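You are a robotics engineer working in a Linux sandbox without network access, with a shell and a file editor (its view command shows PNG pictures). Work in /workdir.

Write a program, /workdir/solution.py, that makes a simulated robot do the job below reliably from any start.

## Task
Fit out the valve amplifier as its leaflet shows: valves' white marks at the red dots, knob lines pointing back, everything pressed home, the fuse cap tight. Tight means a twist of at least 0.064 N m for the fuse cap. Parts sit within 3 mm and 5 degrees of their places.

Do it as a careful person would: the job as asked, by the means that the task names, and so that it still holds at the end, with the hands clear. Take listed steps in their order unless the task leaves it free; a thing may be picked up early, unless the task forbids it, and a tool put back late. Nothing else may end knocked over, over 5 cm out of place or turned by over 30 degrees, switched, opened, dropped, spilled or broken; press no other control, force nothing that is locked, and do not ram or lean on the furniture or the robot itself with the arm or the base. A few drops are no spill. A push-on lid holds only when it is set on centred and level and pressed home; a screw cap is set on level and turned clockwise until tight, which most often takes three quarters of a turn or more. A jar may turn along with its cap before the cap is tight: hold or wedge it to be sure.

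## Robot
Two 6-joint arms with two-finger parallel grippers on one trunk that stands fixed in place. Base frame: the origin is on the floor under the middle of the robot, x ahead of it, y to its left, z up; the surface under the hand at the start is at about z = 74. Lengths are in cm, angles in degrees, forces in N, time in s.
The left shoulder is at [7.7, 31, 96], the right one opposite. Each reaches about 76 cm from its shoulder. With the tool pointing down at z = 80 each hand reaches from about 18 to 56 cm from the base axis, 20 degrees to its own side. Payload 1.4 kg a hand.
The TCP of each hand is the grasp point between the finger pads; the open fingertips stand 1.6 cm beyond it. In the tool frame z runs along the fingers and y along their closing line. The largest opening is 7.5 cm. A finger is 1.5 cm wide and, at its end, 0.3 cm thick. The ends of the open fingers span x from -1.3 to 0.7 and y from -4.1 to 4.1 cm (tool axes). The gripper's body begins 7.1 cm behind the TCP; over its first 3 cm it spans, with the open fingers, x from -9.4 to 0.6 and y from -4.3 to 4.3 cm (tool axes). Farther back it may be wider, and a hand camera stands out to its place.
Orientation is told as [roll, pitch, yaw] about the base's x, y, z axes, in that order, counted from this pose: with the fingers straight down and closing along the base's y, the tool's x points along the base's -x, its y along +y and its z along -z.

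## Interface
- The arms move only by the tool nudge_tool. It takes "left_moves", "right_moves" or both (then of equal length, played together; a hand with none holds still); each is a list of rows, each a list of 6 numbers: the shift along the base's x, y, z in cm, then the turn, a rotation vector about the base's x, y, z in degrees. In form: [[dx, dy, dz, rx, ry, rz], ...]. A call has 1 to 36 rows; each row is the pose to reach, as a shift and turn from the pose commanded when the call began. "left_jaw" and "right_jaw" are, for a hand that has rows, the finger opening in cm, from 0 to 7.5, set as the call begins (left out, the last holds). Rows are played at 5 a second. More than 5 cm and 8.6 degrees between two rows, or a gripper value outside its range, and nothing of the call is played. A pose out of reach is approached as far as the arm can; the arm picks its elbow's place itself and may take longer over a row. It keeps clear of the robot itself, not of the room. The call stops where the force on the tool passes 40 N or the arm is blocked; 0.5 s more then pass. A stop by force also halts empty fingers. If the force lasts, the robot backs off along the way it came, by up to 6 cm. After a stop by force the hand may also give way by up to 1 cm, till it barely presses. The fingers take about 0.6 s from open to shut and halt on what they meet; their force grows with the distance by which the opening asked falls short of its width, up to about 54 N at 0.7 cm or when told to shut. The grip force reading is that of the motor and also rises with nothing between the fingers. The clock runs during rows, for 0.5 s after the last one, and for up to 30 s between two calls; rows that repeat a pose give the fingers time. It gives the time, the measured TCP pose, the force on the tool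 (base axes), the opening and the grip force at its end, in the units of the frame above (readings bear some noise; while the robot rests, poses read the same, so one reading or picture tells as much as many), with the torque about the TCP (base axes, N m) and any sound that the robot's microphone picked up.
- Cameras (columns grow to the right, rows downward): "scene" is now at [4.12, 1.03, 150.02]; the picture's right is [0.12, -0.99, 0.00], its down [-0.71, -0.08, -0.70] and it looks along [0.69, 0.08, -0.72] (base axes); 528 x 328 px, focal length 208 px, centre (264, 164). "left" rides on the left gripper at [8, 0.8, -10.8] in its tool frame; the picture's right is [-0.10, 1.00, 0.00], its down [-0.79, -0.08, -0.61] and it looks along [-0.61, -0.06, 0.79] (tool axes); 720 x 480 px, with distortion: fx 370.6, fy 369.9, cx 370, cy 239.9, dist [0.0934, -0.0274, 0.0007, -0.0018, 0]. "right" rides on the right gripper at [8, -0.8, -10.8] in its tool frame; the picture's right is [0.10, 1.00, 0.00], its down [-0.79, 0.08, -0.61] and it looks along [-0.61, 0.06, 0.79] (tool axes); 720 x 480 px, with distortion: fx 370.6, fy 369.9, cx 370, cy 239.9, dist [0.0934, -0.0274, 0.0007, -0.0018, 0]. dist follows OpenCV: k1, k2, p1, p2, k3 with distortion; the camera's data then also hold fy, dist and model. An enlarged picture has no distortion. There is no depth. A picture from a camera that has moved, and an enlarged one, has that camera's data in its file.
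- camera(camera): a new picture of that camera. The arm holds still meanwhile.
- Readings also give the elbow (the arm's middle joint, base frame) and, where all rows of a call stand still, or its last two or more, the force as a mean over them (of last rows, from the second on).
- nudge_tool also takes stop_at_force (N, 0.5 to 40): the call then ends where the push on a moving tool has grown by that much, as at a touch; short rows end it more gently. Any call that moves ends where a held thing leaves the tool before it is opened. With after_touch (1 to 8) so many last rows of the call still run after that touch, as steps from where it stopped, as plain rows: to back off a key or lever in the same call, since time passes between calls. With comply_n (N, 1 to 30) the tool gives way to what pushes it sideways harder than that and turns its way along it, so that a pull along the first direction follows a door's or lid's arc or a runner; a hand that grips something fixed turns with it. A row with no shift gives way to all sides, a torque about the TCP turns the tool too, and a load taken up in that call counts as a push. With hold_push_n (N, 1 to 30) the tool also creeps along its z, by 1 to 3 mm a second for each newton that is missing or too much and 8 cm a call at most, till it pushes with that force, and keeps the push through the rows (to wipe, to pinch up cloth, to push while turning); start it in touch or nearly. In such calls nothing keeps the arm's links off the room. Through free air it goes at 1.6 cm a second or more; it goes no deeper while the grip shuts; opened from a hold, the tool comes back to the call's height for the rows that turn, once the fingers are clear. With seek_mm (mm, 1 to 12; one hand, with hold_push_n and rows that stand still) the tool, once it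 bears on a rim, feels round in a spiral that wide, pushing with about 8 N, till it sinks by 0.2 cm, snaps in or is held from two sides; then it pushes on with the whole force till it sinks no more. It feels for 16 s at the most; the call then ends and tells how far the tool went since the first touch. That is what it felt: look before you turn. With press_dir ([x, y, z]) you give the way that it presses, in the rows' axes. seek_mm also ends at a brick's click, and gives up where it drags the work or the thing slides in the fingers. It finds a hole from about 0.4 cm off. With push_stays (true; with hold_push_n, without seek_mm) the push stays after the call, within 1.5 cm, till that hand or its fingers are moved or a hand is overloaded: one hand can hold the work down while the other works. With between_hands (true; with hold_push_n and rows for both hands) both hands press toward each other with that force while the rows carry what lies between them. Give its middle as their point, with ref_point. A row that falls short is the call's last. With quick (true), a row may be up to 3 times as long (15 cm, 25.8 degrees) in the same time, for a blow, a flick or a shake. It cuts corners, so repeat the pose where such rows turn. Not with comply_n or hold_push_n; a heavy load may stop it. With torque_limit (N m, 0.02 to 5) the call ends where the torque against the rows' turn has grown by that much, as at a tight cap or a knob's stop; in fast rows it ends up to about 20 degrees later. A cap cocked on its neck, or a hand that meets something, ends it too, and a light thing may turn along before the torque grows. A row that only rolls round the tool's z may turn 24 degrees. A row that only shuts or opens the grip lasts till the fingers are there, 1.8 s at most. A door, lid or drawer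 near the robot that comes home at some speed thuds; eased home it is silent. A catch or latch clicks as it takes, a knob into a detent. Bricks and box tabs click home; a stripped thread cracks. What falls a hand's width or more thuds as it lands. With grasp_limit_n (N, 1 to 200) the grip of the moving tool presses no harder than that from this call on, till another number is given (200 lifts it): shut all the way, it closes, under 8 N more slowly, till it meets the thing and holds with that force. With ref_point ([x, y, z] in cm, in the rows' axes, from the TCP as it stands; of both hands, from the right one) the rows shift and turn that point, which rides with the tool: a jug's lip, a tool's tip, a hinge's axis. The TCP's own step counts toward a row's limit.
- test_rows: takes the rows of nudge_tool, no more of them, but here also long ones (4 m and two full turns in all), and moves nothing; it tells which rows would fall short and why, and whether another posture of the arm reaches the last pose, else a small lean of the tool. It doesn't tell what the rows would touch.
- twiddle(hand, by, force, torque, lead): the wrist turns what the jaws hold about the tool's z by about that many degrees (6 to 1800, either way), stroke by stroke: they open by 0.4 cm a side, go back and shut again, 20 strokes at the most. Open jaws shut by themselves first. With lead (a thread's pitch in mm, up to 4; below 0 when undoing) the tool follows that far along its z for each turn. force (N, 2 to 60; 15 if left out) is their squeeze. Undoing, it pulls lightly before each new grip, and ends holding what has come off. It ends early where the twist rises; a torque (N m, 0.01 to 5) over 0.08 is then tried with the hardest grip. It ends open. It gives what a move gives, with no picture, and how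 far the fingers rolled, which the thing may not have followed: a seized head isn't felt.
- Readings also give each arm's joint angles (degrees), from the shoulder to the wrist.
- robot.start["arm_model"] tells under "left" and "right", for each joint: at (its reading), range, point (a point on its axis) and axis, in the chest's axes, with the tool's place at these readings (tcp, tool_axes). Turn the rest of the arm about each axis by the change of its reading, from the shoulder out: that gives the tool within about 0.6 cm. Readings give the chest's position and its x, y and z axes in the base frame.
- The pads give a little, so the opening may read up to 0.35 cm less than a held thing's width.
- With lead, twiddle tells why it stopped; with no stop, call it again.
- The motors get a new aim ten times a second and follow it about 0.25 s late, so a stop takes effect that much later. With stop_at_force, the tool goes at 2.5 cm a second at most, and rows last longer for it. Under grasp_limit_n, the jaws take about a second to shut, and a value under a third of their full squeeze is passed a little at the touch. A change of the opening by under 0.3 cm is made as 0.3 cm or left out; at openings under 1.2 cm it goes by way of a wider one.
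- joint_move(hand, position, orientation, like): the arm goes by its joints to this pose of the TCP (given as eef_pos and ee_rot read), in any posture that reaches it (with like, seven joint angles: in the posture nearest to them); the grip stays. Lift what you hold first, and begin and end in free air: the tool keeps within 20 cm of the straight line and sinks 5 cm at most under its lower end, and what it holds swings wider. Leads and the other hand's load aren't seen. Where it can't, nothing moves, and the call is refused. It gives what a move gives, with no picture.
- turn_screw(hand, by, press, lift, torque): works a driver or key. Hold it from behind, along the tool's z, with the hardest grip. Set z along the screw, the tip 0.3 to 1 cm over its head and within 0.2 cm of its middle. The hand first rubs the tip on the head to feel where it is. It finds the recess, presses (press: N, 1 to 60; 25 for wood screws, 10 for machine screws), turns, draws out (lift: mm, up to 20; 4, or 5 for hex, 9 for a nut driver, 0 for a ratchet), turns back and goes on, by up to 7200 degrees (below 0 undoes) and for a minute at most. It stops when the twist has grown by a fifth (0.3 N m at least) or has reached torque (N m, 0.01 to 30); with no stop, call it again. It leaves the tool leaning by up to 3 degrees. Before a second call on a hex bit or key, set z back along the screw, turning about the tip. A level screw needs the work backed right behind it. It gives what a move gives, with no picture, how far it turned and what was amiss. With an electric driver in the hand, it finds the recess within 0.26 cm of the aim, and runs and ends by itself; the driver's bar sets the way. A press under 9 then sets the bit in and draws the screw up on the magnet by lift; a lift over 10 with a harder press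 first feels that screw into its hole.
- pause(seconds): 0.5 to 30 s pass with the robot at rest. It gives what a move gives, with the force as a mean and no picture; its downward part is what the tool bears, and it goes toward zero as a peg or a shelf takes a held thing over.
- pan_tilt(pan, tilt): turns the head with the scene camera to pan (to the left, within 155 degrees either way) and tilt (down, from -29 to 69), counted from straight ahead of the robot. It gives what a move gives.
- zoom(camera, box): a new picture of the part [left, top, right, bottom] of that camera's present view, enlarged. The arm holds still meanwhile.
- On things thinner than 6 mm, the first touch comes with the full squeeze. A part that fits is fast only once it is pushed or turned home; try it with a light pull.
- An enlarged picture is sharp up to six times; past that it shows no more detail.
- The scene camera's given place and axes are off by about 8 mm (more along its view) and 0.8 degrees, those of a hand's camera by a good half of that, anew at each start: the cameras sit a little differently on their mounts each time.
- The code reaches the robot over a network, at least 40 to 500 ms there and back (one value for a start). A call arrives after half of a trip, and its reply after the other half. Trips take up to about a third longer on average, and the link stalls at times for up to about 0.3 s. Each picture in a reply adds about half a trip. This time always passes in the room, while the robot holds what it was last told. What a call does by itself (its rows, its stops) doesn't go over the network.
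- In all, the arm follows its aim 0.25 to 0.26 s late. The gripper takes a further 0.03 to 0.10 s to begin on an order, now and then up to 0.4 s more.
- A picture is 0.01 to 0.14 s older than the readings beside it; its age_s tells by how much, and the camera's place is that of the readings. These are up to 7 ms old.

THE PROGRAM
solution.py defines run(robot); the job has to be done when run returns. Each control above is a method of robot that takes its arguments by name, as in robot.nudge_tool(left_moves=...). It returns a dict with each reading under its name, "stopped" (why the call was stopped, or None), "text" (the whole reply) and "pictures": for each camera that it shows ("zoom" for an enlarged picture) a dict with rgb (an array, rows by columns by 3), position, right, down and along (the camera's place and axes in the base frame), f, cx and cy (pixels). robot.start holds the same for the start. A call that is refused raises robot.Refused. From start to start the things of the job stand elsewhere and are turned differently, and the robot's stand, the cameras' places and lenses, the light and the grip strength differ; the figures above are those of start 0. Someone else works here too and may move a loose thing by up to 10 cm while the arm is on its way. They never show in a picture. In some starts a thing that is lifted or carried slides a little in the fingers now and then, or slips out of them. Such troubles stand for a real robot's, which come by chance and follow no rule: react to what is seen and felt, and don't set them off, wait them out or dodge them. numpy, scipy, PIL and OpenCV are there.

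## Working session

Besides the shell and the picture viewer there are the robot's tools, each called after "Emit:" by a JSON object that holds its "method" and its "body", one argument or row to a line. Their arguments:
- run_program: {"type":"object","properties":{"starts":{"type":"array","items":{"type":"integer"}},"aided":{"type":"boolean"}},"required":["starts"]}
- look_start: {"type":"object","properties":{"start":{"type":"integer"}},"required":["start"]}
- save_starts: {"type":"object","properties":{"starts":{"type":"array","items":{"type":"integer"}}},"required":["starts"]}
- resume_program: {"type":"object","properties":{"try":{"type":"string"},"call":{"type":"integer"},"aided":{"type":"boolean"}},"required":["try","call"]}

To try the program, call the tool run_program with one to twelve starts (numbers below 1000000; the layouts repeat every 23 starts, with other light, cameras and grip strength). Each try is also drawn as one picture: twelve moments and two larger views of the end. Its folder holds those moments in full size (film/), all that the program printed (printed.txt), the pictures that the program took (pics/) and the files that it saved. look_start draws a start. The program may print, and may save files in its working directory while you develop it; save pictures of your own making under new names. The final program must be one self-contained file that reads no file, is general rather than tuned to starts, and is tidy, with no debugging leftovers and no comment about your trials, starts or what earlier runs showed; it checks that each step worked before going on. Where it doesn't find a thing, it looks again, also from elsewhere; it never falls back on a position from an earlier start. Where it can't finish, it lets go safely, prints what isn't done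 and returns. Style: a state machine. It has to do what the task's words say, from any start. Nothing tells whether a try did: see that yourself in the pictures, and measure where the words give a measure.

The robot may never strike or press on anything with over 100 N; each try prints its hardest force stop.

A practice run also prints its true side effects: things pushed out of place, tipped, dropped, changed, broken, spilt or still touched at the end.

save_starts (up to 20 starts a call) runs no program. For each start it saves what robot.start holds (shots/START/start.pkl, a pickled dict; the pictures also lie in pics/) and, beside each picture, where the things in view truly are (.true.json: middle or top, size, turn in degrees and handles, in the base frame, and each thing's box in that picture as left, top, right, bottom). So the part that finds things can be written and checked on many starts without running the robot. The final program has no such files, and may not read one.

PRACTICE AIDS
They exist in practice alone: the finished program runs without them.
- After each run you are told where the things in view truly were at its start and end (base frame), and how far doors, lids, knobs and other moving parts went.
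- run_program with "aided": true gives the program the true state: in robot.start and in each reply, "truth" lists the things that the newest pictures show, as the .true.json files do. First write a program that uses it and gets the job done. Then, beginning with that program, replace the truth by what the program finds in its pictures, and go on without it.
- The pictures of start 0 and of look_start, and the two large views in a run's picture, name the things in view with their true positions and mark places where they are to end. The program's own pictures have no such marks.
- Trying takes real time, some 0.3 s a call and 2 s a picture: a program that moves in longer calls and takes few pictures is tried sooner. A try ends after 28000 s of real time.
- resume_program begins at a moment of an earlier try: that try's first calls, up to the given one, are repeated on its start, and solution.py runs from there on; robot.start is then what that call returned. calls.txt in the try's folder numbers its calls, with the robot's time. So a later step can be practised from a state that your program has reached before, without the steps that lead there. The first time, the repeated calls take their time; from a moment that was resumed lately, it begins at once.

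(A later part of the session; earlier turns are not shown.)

```bash
cd /workdir && wc -l src/*.py exp/*.py tools/*.py && cat b.sh mk.sh
```

```text
   242 src/arm.py
   195 src/job.py
   146 src/kin.py
    60 src/model.py
   148 src/parts.py
   166 src/plan.py
    88 src/see.py
   346 src/vision.py
    18 exp/aid.py
    49 exp/base.py
     2 exp/blob.py
    68 exp/dbg.py
    20 exp/e1.py
    30 exp/e2.py
    13 exp/e3.py
    30 exp/e4.py
    24 exp/e5.py
    32 exp/e6.py
    20 exp/e7.py
     6 exp/f1.py
    13 exp/g1.py
    16 exp/g2.py
    20 exp/h.py
    56 tools/ba.py
     4 tools/blob.py
    46 tools/common.py
     9 tools/fit.py
    20 tools/glass.py
    30 tools/glass2.py
    42 tools/lib.py
    14 tools/mont.py
    25 tools/parts1.py
    28 tools/parts2.py
    10 tools/plans.py
    15 tools/plot5.py
    42 tools/shape.py
    19 tools/stiff.py
  2112 total
#!/bin/bash
cd /workdir; ./mk.sh src/{kin,vision,model,parts,arm,plan,see,job}.py exp/{aid,dbg}.py "$@"
#!/bin/bash
# concatenate parts into solution.py
cd /workdir
out=""
for f in "$@"; do cat $f; echo; echo; done > solution.py
python3 -m py_compile solution.py
```

```bash
cd /workdir && cat src/job.py src/arm.py
```

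```text
# ----------------------------------------------------------------- the job

FLEX = 0.03    # cm that the readings sink for each newton of push, beyond what the hand truly does


class Job:
    """The state machine: each state is a method that returns the next one."""

    def __init__(self, robot):
        self.link = Link(robot)
        self.arms = [Arm(self.link, side) for side in ("left", "right")]
        self.room = Room()
        self.oriented = set()
        self.part = self.arm = self.plan = None
        self.gate = self.misses = 0

    def run(self, state):
        while state is not None:
            state = state()

    # ---- moves and looks that the states share

    def travel(self, arm, goal, jaw=None):
        skin = np.concatenate(Gripper(max(arm.opening, jaw or 0)).skin())
        carried = self.part if arm.held is not None else None
        if carried is not None:
            skin = np.r_[skin, apply(arm.held, carried.skin())]
        route = plan_route(arm, goal, skin, self.room.solids(without=carried))
        if route is None:
            raise Trouble("there is no free way")
        arm.glide(route, rest=1, jaw=jaw)

    def park(self, arm):
        """Swing the arm aside, away from the amplifier."""
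        x, y, _ = self.room.amplifier.place[:3, 3] - arm.kinematics.foot
        heading = math.degrees(math.atan2(y, x)) + (65 if arm.side == "left" else -65)
        goal = arm.belief.tool(np.r_[arm.kinematics.side * heading, arm.resting[1:]])
        if np.linalg.norm(difference(goal, arm.tool)[:3]) > 6:
            self.travel(arm, goal)

    def take_up(self, arm):
        """Make this the working arm; on first use it looks at the amplifier to learn where its hand truly is."""
        self.arm = arm
        self.park(self.arms[arm is self.arms[0]])
        if arm not in self.oriented:
            amplifier = self.room.amplifier
            facing = rotvec(amplifier.place[:3, :3])[2]
            for distance, lean in ((34, 10), (22, 25)):
                _, goal = plan_view(self.room, [arm], apply(amplifier.place, (-3, 0, PLATE)), distance, facing, lean)
                self.travel(arm, goal)
                if sight(arm, [arm.picture()], amplifier, self.room).support > 0.5:
                    self.oriented.add(arm)
            if arm not in self.oriented:
                raise Trouble("the hand camera does not find the amplifier")

    def grasp_pose(self, back=0.0):
        return self.part.place @ self.part.hold(self.plan.pick_heading, self.plan.lean) @ pose((0, 0, -back))

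    def seat_pose(self, height, turn=0.0):
        """The tool's pose that holds the part this high over its seat."""
        return self.room.seat(self.part) @ pose((0, 0, height), rot_z(turn)) @ inverse(self.arm.held)

    def offset(self):
        """Shift and turn of the held part from its seat."""
        return own_step(self.arm.tool @ self.arm.held, self.room.seat(self.part))

    def look_at_part(self):
        arm, part = self.arm, self.part
        views = [arm.picture()]
        if in_sight(arm, self.room.amplifier, self.room) > 0.15:
            sight(arm, views, self.room.amplifier, self.room)
        return in_sight(arm, part, self.room) < 0.3 or sight(arm, views, part, self.room).support > 0.5

    def look_at_seat(self, closely):
        """Measure the amplifier and the held part in one picture."""
        arm, part = self.arm, self.part
        part.place = arm.tool @ arm.held
        views = [arm.picture()]
        if closely:
            views.append(arm.close_up(apply(part.place, [(0, 0, -part.hangs), (0, 0, min(part.body.top, 3.2))]), 1.5))
        found = sight(arm, views[:1], self.room.amplifier, self.room).support > 0.5
        if closely:
            found &= sight_held(arm, views[1:], part, self.room).support > 0.5
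        return found

    def height_under_load(self, force):
        """How high the held part is over its seat while the hand presses on it."""
        arm, part = self.arm, self.part
        part.place = arm.tool @ arm.held
        fit = sight_bent(arm, arm.picture(), self.room, force)
        if fit.support < 0.5:
            return self.offset()[2] + FLEX * force
        return (inverse(arm.mount @ fit.T @ part.seat) @ arm.held)[2, 3]

    # ---- states

    def choose(self):
        self.part = next((part for part in self.room.parts if not part.fitted), None)
        return self.finish if self.part is None else self.approach

    def approach(self):
        self.plan = plan_transfer(self.room, self.arms, self.part)
        if self.plan is None:
            raise Trouble("no hold reaches both the part and its seat")
        self.take_up(self.plan.arm)
        self.travel(self.arm, self.grasp_pose(self.part.standoff + 3), jaw=self.part.width + 2 * SLACK)
        self.arm.belief.aim_at(self.part)
        if not self.look_at_part():
            raise Trouble("the part is not where it was")
        return self.reach

    def reach(self):
        arm = self.arm
        for back, within in ((0.6 * self.part.standoff, 0.2), (0.0, 0.1)):
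            arm.line(self.grasp_pose(back), step=0.8)
            arm.settle(self.grasp_pose(back), self.part.pad, within)
            if not self.look_at_part():
                raise Trouble("the part is not where it was")
        arm.settle(self.grasp_pose(), self.part.pad, 0.1)
        return self.grasp

    def grasp(self):
        arm, part = self.arm, self.part
        arm.grip(0, rows=8, grasp_limit_n=part.squeeze)
        if not -0.45 < arm.opening - part.width < 0.25:
            raise Trouble("the fingers did not close on the part")
        arm.belief.aim_at(None)
        arm.held = inverse(arm.tool) @ part.place @ pose(rotation=rot_z(self.plan.pick_heading - self.plan.seat_heading))
        arm.held[1, 3] -= apply(arm.held, (0, 0, part.grip_height))[1]
        return self.lift

    def lift(self):
        arm, start = self.arm, self.arm.tool
        arm.line(shifted(start, UP * (self.part.draw + 1.0)), step=0.3)
        arm.line(shifted(start, UP * 5.0))
        self.gate = self.misses = 0
        return self.carry

    def carry(self):
        self.travel(self.arm, self.seat_pose(self.part.gates[0] + 3.0))
        self.look_at_seat(closely=True)
        return self.align

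    def align(self):
        arm, part = self.arm, self.part
        height, tip = part.gates[self.gate] + 0.65, (0, 0, -part.hangs)
        arm.line(self.seat_pose(height), step=0.6)
        for closely in (True, False, False):
            arm.settle(self.seat_pose(height), apply(arm.held, tip), 0.08, 3)
            seen = self.look_at_seat(closely)
            if seen and np.linalg.norm(apply(inverse(self.room.seat(part)) @ arm.tool @ arm.held, tip)[:2]) < 0.1:
                break
        if self.gate + 1 < len(part.gates):
            self.gate += 1
            return self.align
        return self.insert

    def insert(self):
        arm, part = self.arm, self.part
        gate, point = part.gates[-1], arm.held[:3, 3]
        arm.line(self.seat_pose(gate - 0.3), step=0.25)
        for force in (3.0, 6.0):
            arm.bear(self.seat_pose(gate - 0.6), force, point)
        if self.height_under_load(6.0) < gate - 0.2:
            return self.press
        self.misses += 1
        arm.relax()
        if self.misses > 3:
            raise Trouble("the part does not go in")
        return self.align

    def press(self):
        arm, part = self.arm, self.part
        for force in np.linspace(6.0, part.push, 1 + int((part.push - 6) / 4)):
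            arm.bear(self.seat_pose(0.2), force, arm.held[:3, 3])
            if self.link.heard("snap"):
                break
        arm.relax()
        return self.release

    def release(self):
        arm, part = self.arm, self.part
        self.look_at_seat(closely=True)
        part.place = arm.tool @ arm.held
        arm.grip(part.width + 0.8)
        arm.held = None
        arm.belief.aim_at(part, 0.2, 2.0)
        arm.line(shifted(arm.tool, UP * (part.body.top - part.grip_height + 3.0)), step=0.8)
        self.look_at_part()
        part.fitted = True
        return self.choose

    def finish(self):
        for arm in self.arms:
            self.park(arm)
# -------------------------------------------------------------------- arms

class Trouble(Exception):
    """A step did not go as it should."""


class Belief:
    """Kalman filter of how far the hand truly is from where the motors put it."""
    OFFSET, SAG, FOOT, TWIST = slice(0, 6), slice(6, 10), slice(10, 13), slice(13, 16)
    PLAY, TARGET = slice(16, 22), slice(22, 26)
    SPREAD = vec(1.0, 1.0, 1.2, 2.0, 2.0, 2.0, 0.6, 0.6, 0.6, 0.6, 0.6, 0.6, 0.2, 0.5, 0.5, 0.5,
                 0.2, 0.25, 0.3, 0.5, 0.5, 0.5, 0.0, 0.0, 0.0, 0.0)
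    LEVERS = vec(45.0, 25.0, 8.0, 8.0)

    def __init__(self, kinematics):
        self.kinematics = kinematics
        self.state = np.zeros(len(self.SPREAD))
        self.covariance = np.diag(self.SPREAD ** 2)
        self.joints, self.target = np.zeros(6), None

    def aim_at(self, thing, doubt=1.0, turn=8.0):
        """From now on the place of this thing is estimated along with the hand's."""
        self.target = thing
        self.covariance[self.TARGET] = self.covariance[:, self.TARGET] = 0.0
        self.covariance[self.TARGET, self.TARGET] = np.diag(vec(doubt, doubt, 0.05, turn) ** 2)

    def place(self, thing, state):
        if thing is not self.target:
            return thing.place
        x, y, z, turn = state[self.TARGET]
        return stepped(thing.place, vec(x, y, z, 0, 0, turn))

    def kept(self, q):
        """How much of the play seen at the last look still holds at these joint angles."""
        return 0.97 * math.exp(-np.linalg.norm(q - self.joints) / 40.0)

    def tool(self, q, state=None):
        if state is None:
            state = self.state.copy()
            state[self.PLAY] *= self.kept(q)
        points, axes, T = self.kinematics.frames(q)
        lever = np.cross(axes, apply(T, (-4.4, 0, -12)) - points)[1:5, 2] / self.LEVERS
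        true = q + state[self.OFFSET] + state[self.PLAY] + np.r_[0, state[self.SAG] * lever, 0]
        return shifted(self.kinematics.frames(true)[2], state[self.FOOT]) @ pose(rotation=rot(state[self.TWIST]))

    def joints_for(self, goal):
        """Motor angles that bring the true hand to the goal, or None."""
        aim = goal
        for _ in range(4):
            q = self.kinematics.solve(aim)
            if q is None:
                return None
            aim = stepped(aim, difference(goal, self.tool(q)))
        return self.kinematics.solve(aim)

    def slopes(self, q, point):
        """Shift of a tool point and turn of the true hand for a degree at each joint."""
        at = pose(point)
        return np.array([difference(self.tool(q + 0.01 * e) @ at, self.tool(q) @ at) / 0.01 for e in np.eye(6)]).T

    def expect(self, q, mount, thing):
        """Pose of a thing in the hand camera's frame, and its slopes against the state."""
        keep = np.ones(len(self.state))
        keep[self.PLAY] = self.kept(q)
        self.state, self.joints = self.state * keep, q
        self.covariance = self.covariance * np.outer(keep, keep) + np.diag((1 - keep ** 2) * self.SPREAD ** 2)

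        def seen(state):
            return inverse(self.tool(q, state) @ mount) @ self.place(thing, state)

        T = seen(self.state)
        return T, np.array([own_step(seen(self.state + 0.01 * e), T) / 0.01 for e in np.eye(len(self.state))]).T

    def learn(self, slopes, spread, step, remaining):
        gain = self.covariance @ slopes.T @ np.linalg.inv(spread)
        self.state = self.state + gain @ step
        self.covariance = self.covariance - gain @ (spread - remaining) @ gain.T
        if self.target is not None:
            self.target.place = self.place(self.target, self.state)
        self.state[self.TARGET] = 0.0


class Arm:
    """One arm: its commanded pose, its readings and moves that allow for the joints' friction."""
    FRICTION = vec(0.2, 0.8, 0.25, 0.25, 0.3, 0.25)
    FINEST = vec(0.04, 0.08, 0.12, 0.06, 0.06, 0.12)
    STIFFNESS = vec(80.0, 80.0, 80.0, 10.0, 10.0, 10.0)

    def __init__(self, link, side):
        self.link, self.side = link, side
        self.kinematics = Kinematics(link.robot.start["arm_model"][side], vec(0, 0, link.reading["chest position"][2]))
        self.belief = Belief(self.kinematics)
        self.command = self.read
        self.lens = View(link.robot.start["pictures"][side])
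        self.mount = inverse(self.read) @ self.lens.pose
        self.resting = self.joints
        self.held = None

    @property
    def read(self):
        turn = Rotation.from_euler("xyz", self.link.reading[self.side + "_ee_rot"], degrees=True)
        return pose(self.link.reading[self.side + "_eef_pos"], turn.as_matrix() @ TOOL_DOWN)

    @property
    def joints(self):
        q = self.kinematics.solve(self.read)
        return q if q is not None else np.delete(vec(*self.link.reading[self.side + "_joint angles"]), 2)

    @property
    def tool(self):
        return self.belief.tool(self.joints)

    @property
    def opening(self):
        return self.link.reading[self.side + "_opening"]

    @property
    def force(self):
        reading = self.link.reading
        return vec(*(reading.get(self.side + "_mean force") or reading[self.side + "_wrist_force"]))

    def allows(self, q):
        return bool(((q > self.kinematics.limits[:, 0] + 1) & (q < self.kinematics.limits[:, 1] - 1)).all())

    def play(self, poses, jaw=None, **options):
        """Command these poses, one to a row."""
        for first in range(0, len(poses), 36):
            part = poses[first:first + 36]
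            arguments = {self.side + "_moves": [difference(T, self.command).tolist() for T in part]}
            if jaw is not None:
                arguments[self.side + "_jaw"] = float(jaw)
            stopped = self.link.call("nudge_tool", **arguments, **options)["stopped"]
            self.command = self.read if stopped else part[-1]
            if stopped:
                raise Trouble(f"the {self.side} arm stopped: {stopped}")

    def glide(self, path, pace=1.0, rest=0, **options):
        """Command the joints through a list of postures, in rows that are short enough."""
        poses, last = [], self.command
        q = self.kinematics.solve(last)
        q = self.joints if q is None else q
        for goal in path:
            for share in np.linspace(0, 1, 2 + int(4 * np.abs(goal - q).max()))[1:]:
                T = self.kinematics.frames(q + share * (goal - q))[2]
                step = difference(T, last)
                if np.linalg.norm(step[:3]) > 3.0 * pace or np.linalg.norm(step[3:]) > 6.0 * pace:
                    poses.append(T)
                    last = T
            q = goal
        poses += [self.kinematics.frames(q)[2]] * (1 + rest)
        self.play(poses, **options)

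    @property
    def trail(self):
        """How far each joint's command is ahead of the joint."""
        ordered = self.kinematics.solve(self.command)
        return np.zeros(6) if ordered is None else ordered - self.joints

    def line(self, goal, step=1.0, rest=0, **options):
        """Move the true hand straight to the goal, each joint led by what its friction takes."""
        start, q, lead, poses = self.tool, self.joints, self.trail, []
        way = difference(goal, start)
        count = max(1, math.ceil(max(np.linalg.norm(way[:3]) / step, np.linalg.norm(way[3:]) / (3 * step))))
        for share in np.arange(1, count + 1) / count:
            ahead = self.belief.joints_for(stepped(start, share * way))
            if ahead is None:
                raise Trouble("a pose is out of reach")
            lead = np.clip(lead + 6 * (ahead - q), -self.FRICTION, self.FRICTION)
            q = ahead
            poses.append(self.kinematics.frames(q + lead)[2])
        self.play(poses + poses[-1:] * rest, **options)

    def settle(self, goal, point=(0, 0, 0), within=0.05, tries=6):
        """Bring the true hand to the goal, judged at a point of the tool frame; returns the miss.

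        The large joints stick and slip, so the last millimetres are left to the wrist."""
        weights = vec(1, 1, 0.25, 0.06, 0.06, 0.06)
        for attempt in range(tries + 1):
            q, trail = self.joints, self.trail
            off = np.r_[apply(goal, point) - apply(self.tool, point), difference(goal, self.tool)[3:]]
            miss = np.linalg.norm(off * weights)
            if miss < within or attempt == tries:
                return miss
            slopes = self.belief.slopes(q, point) * weights[:, None]
            gap = np.r_[0, 0, 0, np.linalg.lstsq(slopes[:, 3:], off * weights, rcond=None)[0]]
            if np.linalg.norm(off * weights - slopes @ gap) > max(0.8 * within, 0.012 * (attempt + 4)):
                gap = np.linalg.lstsq(slopes, off * weights, rcond=0.002)[0]
            moves, way = np.abs(gap) > self.FINEST, np.sign(gap)
            if not moves.any():
                return miss
            ahead = way * np.clip(way * trail + 0.3 * self.FRICTION, 0.6 * self.FRICTION, 2.0)
            self.glide([q + np.where(moves, gap + ahead, 0.8 * trail)])

    def bear(self, goal, force, point):
        """Command the joints so that the hand, if held at the goal, presses down with this force at a tool point."""
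        q = self.belief.joints_for(goal)
        if q is None:
            raise Trouble("a pose is out of reach")
        torque = -force * np.degrees(self.belief.slopes(q, point)[2]) / 100
        self.glide([q + np.degrees(torque / self.STIFFNESS)], pace=0.25, rest=2)

    def relax(self):
        """Take the push off whatever the hand touches."""
        for _ in range(2):
            self.glide([self.joints], pace=0.5, rest=1)

    def grip(self, opening, rows=4, **options):
        self.play([self.command] * rows, jaw=opening, **options)

    def picture(self):
        return self.link.picture(self.side)

    def close_up(self, points, border):
        """An enlarged picture round points of the base frame."""
        return self.link.close_up(self.side, self.lens, apply(inverse(self.tool @ self.mount), points), border)


class Link:
    """The robot with its newest reading."""

    def __init__(self, robot):
        self.robot, self.reading = robot, robot.start

    def call(self, name, **arguments):
        self.reading = getattr(self.robot, name)(**arguments)
        return self.reading

    def heard(self, sound):
        return any(line.startswith("heard") and sound in line for line in self.reading["text"].split("\n"))

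    def picture(self, camera):
        return View(self.robot.camera(camera=camera)["pictures"][camera])

    def close_up(self, camera, view, points, border=0.0):
        """An enlarged picture round points (camera frame) of the camera's present view."""
        pixels = view.project(points)
        middle = (pixels.min(axis=0) + pixels.max(axis=0)) / 2
        half = np.ptp(pixels, axis=0) / 2 + border * view.focal / points[:, 2].mean()
        half = view.size * np.clip((half / view.size).max(), 1 / 12, 0.45)
        middle = np.clip(middle, half, view.size - half)
        box = np.r_[middle - half, middle + half].tolist()
        return View(self.robot.zoom(camera=camera, box=box)["pictures"]["zoom"])
```

```bash
cd /workdir && cat src/parts.py src/plan.py src/see.py
```

```text
class Thing:
    """Something that can be fitted to a picture, by the circles and outlines of its round body."""
    keyed = False        # whether its turn about its axis matters
    rings = ()           # sharp circular edges, as (radius, height)
    flanks = ()          # sharp outlines, as pairs of (radius, height)
    spacing = 0.12       # distance between marks along an edge
    place = None         # its pose in the base frame, once it is found

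    def details(self, eye):
        return Marks()

    def marks(self, eye, screens):
        """The marks that can be seen from the eye (own frame) past the screens."""
        marks = self.details(eye)
        for ring in self.rings:
            marks += ring_marks(*ring, self.spacing)
        for flank in self.flanks:
            marks += flank_marks(*flank, eye, self.spacing)
        return marks[~hidden(marks.points, eye, [(self.opaque, np.eye(4), -0.04)] + screens)]


class Amplifier(Thing):
    name, keyed = "amplifier", True

    def marks(self, eye, screens):
        return amplifier_marks(eye, screens)


class Block(Thing):
    """A wooden block in which parts stand."""
    keyed = True

    def __init__(self, name, depth, width, height):
        self.name = name
        self.body = self.opaque = Box((-depth / 2, -width / 2, 0), (depth / 2, width / 2, height))

    def details(self, eye):
        (x, y, z), marks = self.body.high, Marks()
        corners = [(x, y), (-x, y), (-x, -y), (x, -y)]
        for first, second in zip(corners, corners[1:] + corners[:1]):
            for start, end in (((*first, 0), (*second, 0)), ((*first, z), (*second, z)), ((*first, 0), (*first, z))):
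                marks += line_marks(start, end, x / 10)
        return marks


class Part(Thing):
    """A loose part. Its frame lies in the middle of its underside, x toward the amplifier's back when fitted."""
    stands = 0.0         # height of its frame over the table where it is laid out
    hangs = 0.0          # how far it reaches below its frame
    draw = 0.0           # how far it sticks in the block that holds it
    pad = (-0.3, 0.0, 0.8)
    squeeze = 40.0
    push = 30.0
    turns = range(-90, 91, 10)

    def __init__(self, name, profile, seat, gates, grip_height):
        self.name, self.seat = name, pose(seat)
        self.body = self.opaque = Lathe(profile)
        self.gates, self.grip_height = gates, grip_height
        self.width = 2 * float(self.body.radius_at(grip_height))
        self.standoff = self.body.top - grip_height + 3.5
        self.fitted = False

    def hold(self, heading, lean):
        """The tool's pose in the part's frame."""
        R = hand_rotation(heading, lean)
        return pose(vec(0, 0, self.grip_height) - R @ self.pad, R)

    def skin(self):
        r = self.body.radius
        return np.array([(r * math.cos(a), r * math.sin(a), z) for a in np.arange(0, 6.28, 0.785)
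                         for z in np.linspace(-self.hangs, self.body.top, 4)])


class Valve(Part):
    keyed, stands, hangs, draw, pad = True, 2.0, 1.4, 1.4, (0.0, 0.0, 0.0)
    turns = range(-50, 51, 10)

    def __init__(self, name, height, disc, bulbous):
        self.glass = [(1.4, 2.3), (1.4, height - 1.35)]
        if bulbous:
            self.glass = [(1.35, 2.3), (1.74, 0.425 * height), (1.9, 0.617 * height), (1.36, 0.797 * height),
                          (1.36, height - 1.22)]
        profile = [(1.45, 0), (1.45, 2.15), *self.glass, (1.1, height - 0.45), (0.5, height)]
        super().__init__(name, profile, (0, SOCKET_Y[name], SOCKET_TOP), (1.4,), 0.59 * height if bulbous else 5.0)
        self.opaque = Lathe([(1.45, 0), (1.45, 2.1), (0.5, 2.15), (0.5, 3.0), (0.85, 3.0), (0.85, disc), (1.15, disc),
                             (1.15, height - 0.75), (0.5, height - 0.15)])
        self.rings = ((1.45, 0.0), (1.392, 2.148), (1.16, disc))
        self.flanks = (((1.45, 0.05), (1.45, 2.05)), *zip(self.glass, self.glass[1:]))

    def details(self, eye):
        marks = dome_marks(*self.glass[-1], self.body.top, eye)
        for side in (-1, 1):
            marks += line_marks((-1.458, side * 0.205, 0.25), (-1.458, side * 0.205, 1.9), 0.08)
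            pin = vec(-0.6, side * 0.595, 0)
            marks += flank_marks((0.183, -1.27), (0.183, 0), eye - pin, 0.1).moved(pose(pin))
        for z in (0.189, 1.937):
            marks += line_marks((-1.472, -0.15, z), (-1.472, 0.15, z), 0.08)
        return marks


class Shield(Part):
    pad, spacing = (0.0, 0.0, 0.0), 0.2
    rings = ((2.0, 0.0), (1.97, 9.6), (0.76, 9.6))
    flanks = (((2.0, 0.1), (2.0, 9.4)),)

    def __init__(self):
        super().__init__("shield", [(2.0, 0), (2.0, 9.6)], (0, SOCKET_Y["driver"], PLATE), (9.1, 1.7), 7.6)


class Fuse(Part):
    stands, draw, squeeze, push, spacing = 0.4, 1.2, 12.0, 6.0, 0.05
    rings = ((0.3, 0.0), (0.3, 0.55), (0.3, 2.65), (0.26, 3.2))
    flanks = (((0.3, 0.03), (0.3, 0.55)), ((0.27, 0.6), (0.27, 2.6)), ((0.3, 2.65), (0.3, 3.15)))

    def __init__(self):
        super().__init__("fuse", [(0.3, 0), (0.3, 3.2)], (FRONT_ROW, HOLDER_Y, HOLDER.top - 1.2),
                         (1.2,), 2.75)


class Cap(Part):
    rings = ((0.98, 0.0), (0.91, 2.2))
    flanks = (((0.99, 0.05), (0.99, 2.05)),)

    def __init__(self):
        super().__init__("fuse cap", [(1.0, 0), (1.0, 2.2)], (FRONT_ROW, HOLDER_Y, PLATE + 1.3), (1.6,), 1.55)


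class Knob(Part):
    keyed, spacing = True, 0.1

    def __init__(self, name, skirt, radius, face):
        profile = [(skirt, 0), (skirt, 0.3), (radius, 0.35), (radius, 1.75), (face, 1.88)]
        super().__init__(name, profile, (FRONT_ROW, DIALS[name][0], PLATE + 0.3), (1.2,), 1.45)
        self.face, self.rings = face, ((skirt, 0.0), (face, 1.88))
        self.flanks = (((skirt, 0.02), (skirt, 0.28)), ((radius, 0.5), (radius, 1.7)))

    def details(self, eye):
        return sum((line_marks((0.3, y, 1.9), (self.face - 0.05, y, 1.9), 0.05) for y in (-0.08, 0.08)), Marks())


def parts_in_order():
    return [Valve("rectifier", 8.7, 7.15, True), Valve("output R", 9.3, 7.5, True), Valve("output L", 9.3, 7.5, True),
            Valve("driver", 7.4, 6.61, False), Shield(), Fuse(), Cap(),
            Knob("small knob", 1.05, 0.95, 0.86), Knob("large knob", 1.45, 1.3, 1.18)]


ROBOT_PLATE = Box((-9, -42, 86.5), (16, 42, 89.5))
# ---------------------------------------------------------------- planning

LEANS = range(10, 56, 5)
SLACK = 0.7


class Room:
    """What stands on the table, as far as it has been found."""

    def __init__(self):
        self.amplifier, self.parts = Amplifier(), parts_in_order()
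        self.blocks = [Block("valve block", 12.5, 12.5, 2.0), Block("fuse block", 3.6, 5.0, 1.6)]

    def furniture(self, without=None):
        """The amplifier's and the blocks' solids."""
        found = [(block.body, block.place) for block in self.blocks if block is not without and block.place is not None]
        if without is not self.amplifier:
            found += [(shape, self.amplifier.place @ at) for shape, at in FITTINGS + CHASSIS]
        return found

    def loose(self, without=None):
        return [(part.body, part.place) for part in self.parts if part is not without and part.place is not None]

    def solids(self, without=None):
        return self.furniture(without) + self.loose(without) + [(ROBOT_PLATE, np.eye(4))]

    def screens(self, thing):
        """What may hide a thing, each with the margin by which it does."""
        return [(*solid, -0.06) for solid in self.furniture(thing)] + [(*solid, 0.08) for solid in self.loose(thing)]

    def seat(self, part):
        return self.amplifier.place @ part.seat


def clearance(tool, skin, solids):
    """Least gap between the hand and the solids; the fingertips may come closer than the rest."""
    points = apply(tool, skin)
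    allowance = np.interp(skin[:, 2], (0.0, 1.6), (0.0, 0.6))
    gap = (points[:, 2] - TABLE + 1.5 * allowance).min()
    for shape, place in solids:
        local = apply(inverse(place), points)
        if (np.maximum(local.min(axis=0) - shape.high, shape.low - local.max(axis=0)) < gap).all():
            gap = min(gap, (shape.distance(local) + allowance).min())
    return gap


def strain(arm, tool):
    """How awkward a pose is for the arm: 0 when easy, infinite when it cannot be taken."""
    q = arm.belief.joints_for(tool)
    if q is None:
        return math.inf
    limits = arm.kinematics.limits
    spare = min((q - limits[:, 0]).min(), (limits[:, 1] - q).min(), q[2] - arm.kinematics.crank - 22)
    if spare < 4:
        return math.inf
    return 12 / spare + (abs(q[4] - 90) / 50) ** 2


def awkwardness(arm, tool, skin, solids, close, clear):
    """Cost of working at a pose, which is left by the shifts close, past things, and clear, in the open."""
    cost = max(strain(arm, shifted(tool, shift)) for shift in [0, *close, *clear])
    if cost < math.inf:
        gap = min(clearance(shifted(tool, shift), skin, solids) for shift in [0, *close])
        cost += math.inf if gap < 0.1 else 3 * max(0.0, 1.3 - gap) ** 2 / gap ** 0.5
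    return cost


class Plan:
    def __init__(self, cost, arm, lean, pick_heading, seat_heading):
        self.cost, self.arm, self.lean = cost, arm, lean
        self.pick_heading, self.seat_heading = pick_heading, seat_heading


def plan_transfer(room, arms, part):
    """The best arm and hold for taking the part from where it stands to its seat, or None."""
    solids, seat, best = room.solids(without=part), room.seat(part), None
    wide, snug = (np.concatenate(Gripper(part.width + extra).skin()) for extra in (2 * SLACK, 0.7))
    for arm in arms:
        for lean in LEANS:
            def pick(turn):
                tool = part.place @ part.hold(turn, lean)
                back = -tool[:3, 2]
                return awkwardness(arm, tool, wide, solids, (3 * UP, 3 * back, 7 * back), (8 * UP, 11 * back))

            seats = {turn: awkwardness(arm, seat @ part.hold(turn, lean), snug, solids, [2.5 * UP], [(part.gates[0] + 4) * UP])
                     + (turn / 70) ** 2 + ((lean - 25) / 20) ** 2 for turn in part.turns}
            seats = {turn: cost for turn, cost in seats.items() if cost < (best.cost if best else math.inf)}
            if part.keyed:
                options = [(cost + pick(turn), turn, turn) for turn, cost in seats.items()]
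            elif seats:
                turn = min(seats, key=seats.get)
                options = [(seats[turn] + pick(first), first, turn) for first in range(-180, 180, 15)]
            else:
                options = []
            for cost, first, last in options:
                if cost < (best.cost if best else math.inf):
                    best = Plan(cost, arm, lean, first, last)
    return best


def plan_view(room, arms, point, distance, facing, lean_wanted):
    """An arm and a pose from which its camera sees the point in the free half of its picture."""
    solids, skin, options = room.solids(), np.concatenate(Gripper(7.5).skin()), []
    for arm in arms:
        for heading in range(-180, 180, 15):
            for lean in range(lean_wanted - 40, lean_wanted + 31, 10):
                R = hand_rotation(facing + heading, lean)
                eye = point - distance * R @ arm.mount[:3, :3] @ unit(vec(0, -0.3, 1))
                tool = pose(eye - R @ arm.mount[:3, 3], R)
                cost = strain(arm, tool) + (heading / 45) ** 2 + ((lean - lean_wanted) / 18) ** 2
                if cost < math.inf:
                    options.append((cost, len(options), arm, tool, eye))
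    for _, _, arm, tool, eye in sorted(options):
        screened = hidden(point[None], eye, [(ROBOT_PLATE, np.eye(4), 1.0)])[0]
        if not screened and clearance(tool, skin, solids) > 2.5:
            return arm, tool
    return None, None


def plan_route(arm, goal, skin, solids):
    """Postures that lead the hand to the goal with room to spare: straight there, or up and over."""
    start = arm.tool
    ends = [(T[:3, 3], clearance(T, skin, solids)) for T in (start, goal)]

    def shortfall(first, last):
        worst = 0.0
        for share in np.linspace(0, 1, 3 + int(np.abs(last - first).max() / 2.5))[1:]:
            T = arm.belief.tool(first + share * (last - first))
            needed = min([3.0] + [min(gap - 0.15, 1.0) + 0.15 * np.linalg.norm(T[:3, 3] - at) for at, gap in ends])
            worst = max(worst, needed - clearance(T, skin, solids))
        return worst

    def exits(T):
        """The best few ways from a pose up into the open, as postures and their shortfall."""
        here, found = arm.belief.joints_for(T), []
        inward = unit((arm.kinematics.foot - T[:3, 3]) * (1, 1, 0))
        for top in (0, 89, 95, 101, 107):
            for back in (0, 6, 13, -7):
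                rise = max(top - T[2, 3], 0)
                way = [arm.belief.joints_for(shifted(T, UP * rise * share + inward * back * share ** 2))
                       for share in (0.33, 0.67, 1.0)]
                if (rise or not top) and all(q is not None and arm.allows(q) for q in way):
                    found.append((rise + abs(back), way))
        return here, found

    (first, outs), (last, ins) = exits(start), exits(goal)
    if last is None:
        return None
    first = arm.joints if first is None else first
    known, best = {}, (math.inf, None)

    def leg(end, way):
        if id(way) not in known:
            known[id(way)] = max(shortfall(a, b) for a, b in zip([end] + way, way))
        return known[id(way)]

    for _, out, back in sorted(((a + b, out, back) for a, out in outs or [(0, [first])] for b, back in ins),
                               key=lambda option: option[0]):
        worst = max(leg(first, out), leg(last, back))
        if worst < best[0]:
            worst = max(worst, shortfall(out[-1], back[-1]))
        if worst < best[0]:
            best = worst, out + back[::-1] + [last]
        if worst <= 0:
            break
    return best[1] if best[0] < 1.5 else None
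# ------------------------------------------------- seeing with a hand camera

def calibrate_mount(arm, view):
    """Find where the hand camera truly sits from the open fingers in its picture."""
    T, marks = inverse(arm.mount), finger_marks(arm.opening)
    depths = [shifted(T, (0, 0, d)) for d in np.arange(-1.6, 1.7, 0.2)]
    starts = search(view, marks, T, disc(1.6, 0.08, arm.mount[:3, 0], arm.mount[:3, 1]), depths, 0.08, 3)
    fits = [refine([view], lambda _: marks, start, start, (1, 1, 1, 0.4, 0.4, 0.4), (0.2, 0.12, 0.08, 0.05, 0.05))
            for start in starts]
    best = max(fits, key=lambda fit: fit.support)
    if best.support > 0.75:
        arm.mount = inverse(best.T)
    return best.support > 0.75


def marks_past(thing, expected, arm, room):
    """A function from the thing's pose in the camera's frame to the marks that nothing hides."""
    back = inverse(arm.tool @ arm.mount @ expected)
    screens = [(shape, back @ at, margin) for shape, at, margin in room.screens(thing)]

    def marks_for(T):
        hand = (Gripper(arm.opening), inverse(arm.mount @ T), 0.04 if thing in room.parts else 0.15)
        return thing.marks(inverse(T)[:3, 3], screens + [hand])

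    return marks_for


def in_sight(arm, thing, room):
    """The share of a standing thing's marks that the hand camera should see from where it is."""
    T = inverse(arm.tool @ arm.mount) @ thing.place
    marks = visible_marks(arm.lens, T, marks_past(thing, T, arm, room)(T))
    return len(marks) / len(thing.marks(inverse(T)[:3, 3], []))


def best_fit(views, marks_for, expected, spread, turns):
    """Fit from the expected pose; where that is poor, search as far round it as it is in doubt."""
    doubt = math.sqrt(np.linalg.eigvalsh(spread[:3, :3])[-1])
    fits = [refine(views, marks_for, expected, expected, spread, (0.3, 0.2, 0.12, 0.07, 0.05))]
    if fits[0].support < 0.75:
        grain = float(np.clip(doubt / 3, 0.06, 0.2))
        heights = math.sqrt(spread[2, 2]) * (np.linspace(-1.5, 1.5, 5) if doubt > 0.4 else vec(-1.5, 0, 1.5))
        variants = [expected @ pose((0, 0, z), rot_z(turn)) for turn in turns for z in heights]
        for start in search(views[0], marks_for(expected), expected, disc(min(3 * doubt + 0.4, 3.5), grain),
                            variants, grain, 3):
            reaches = [reach for reach in (0.5, 0.4, 0.3, 0.2, 0.12, 0.07, 0.05) if reach <= 2.5 * grain + 0.06]
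            fits.append(refine(views, marks_for, start, expected, spread, reaches))
    return max(fits, key=lambda fit: fit.support * fit.count ** 0.5)


def sight(arm, views, thing, room):
    """Find a standing thing in the hand camera's pictures; correct the belief about hand and thing by it."""
    expected, slopes = arm.belief.expect(arm.joints, arm.mount, thing)
    spread = slopes @ arm.belief.covariance @ slopes.T
    if thing is room.amplifier:
        spread += np.diag(vec(0.02, 0.02, 0.02, 0.05, 0.05, 0.05) ** 2)
    else:
        ray = 0.008 * inverse(expected)[:3, 3]
        spread += np.diag(vec(0.03, 0.03, 0.03, 1.5, 1.5, 1.0) ** 2) + np.outer(np.r_[ray, 0, 0, 0], np.r_[ray, 0, 0, 0])
    turns = math.sqrt(spread[5, 5]) * np.linspace(-2, 2, 5) if thing.keyed else (0,)
    fit = best_fit(views, marks_past(thing, expected, arm, room), expected, spread, turns)
    if fit.support > 0.5:
        arm.belief.learn(slopes, spread, own_step(fit.T, expected), fit.covariance)
    return fit


def sight_bent(arm, view, room, force):
    """Find the amplifier while a push bends the arm, which teaches nothing about the arm at rest."""
    expected = inverse(arm.tool @ arm.mount) @ room.amplifier.place
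    spread = spread_in_hand(arm.mount @ expected, np.zeros(3), (1 + force / 5) * vec(0.12, 0.12, 0.12, 0.4, 0.4, 0.4))
    return best_fit([view], marks_past(room.amplifier, expected, arm, room), expected, spread, (0,))


def spread_in_hand(held, pivot, sigmas):
    """Covariance, in a held part's axes, of shifts and of turns about a pivot given in the tool's axes."""
    R, slopes = held[:3, :3], np.eye(6)
    slopes[:3, 3:] = np.radians(np.cross(np.eye(3), held[:3, 3] - pivot)).T
    slopes = np.vstack([R.T @ slopes[:3], R.T @ slopes[3:]]) * sigmas
    return slopes @ slopes.T


def sight_held(arm, views, part, room):
    """Find how the part sits between the fingers."""
    expected = inverse(arm.mount) @ arm.held
    spread = spread_in_hand(arm.held, vec(*part.pad), vec(0.25, 0.08, 0.25, 1.5, 2.5, 1.5))
    fit = best_fit(views, marks_past(part, expected, arm, room), expected, spread, (-4, 0, 4) if part.keyed else (0,))
    if fit.support > 0.5:
        arm.held = arm.mount @ fit.T
    return fit
```

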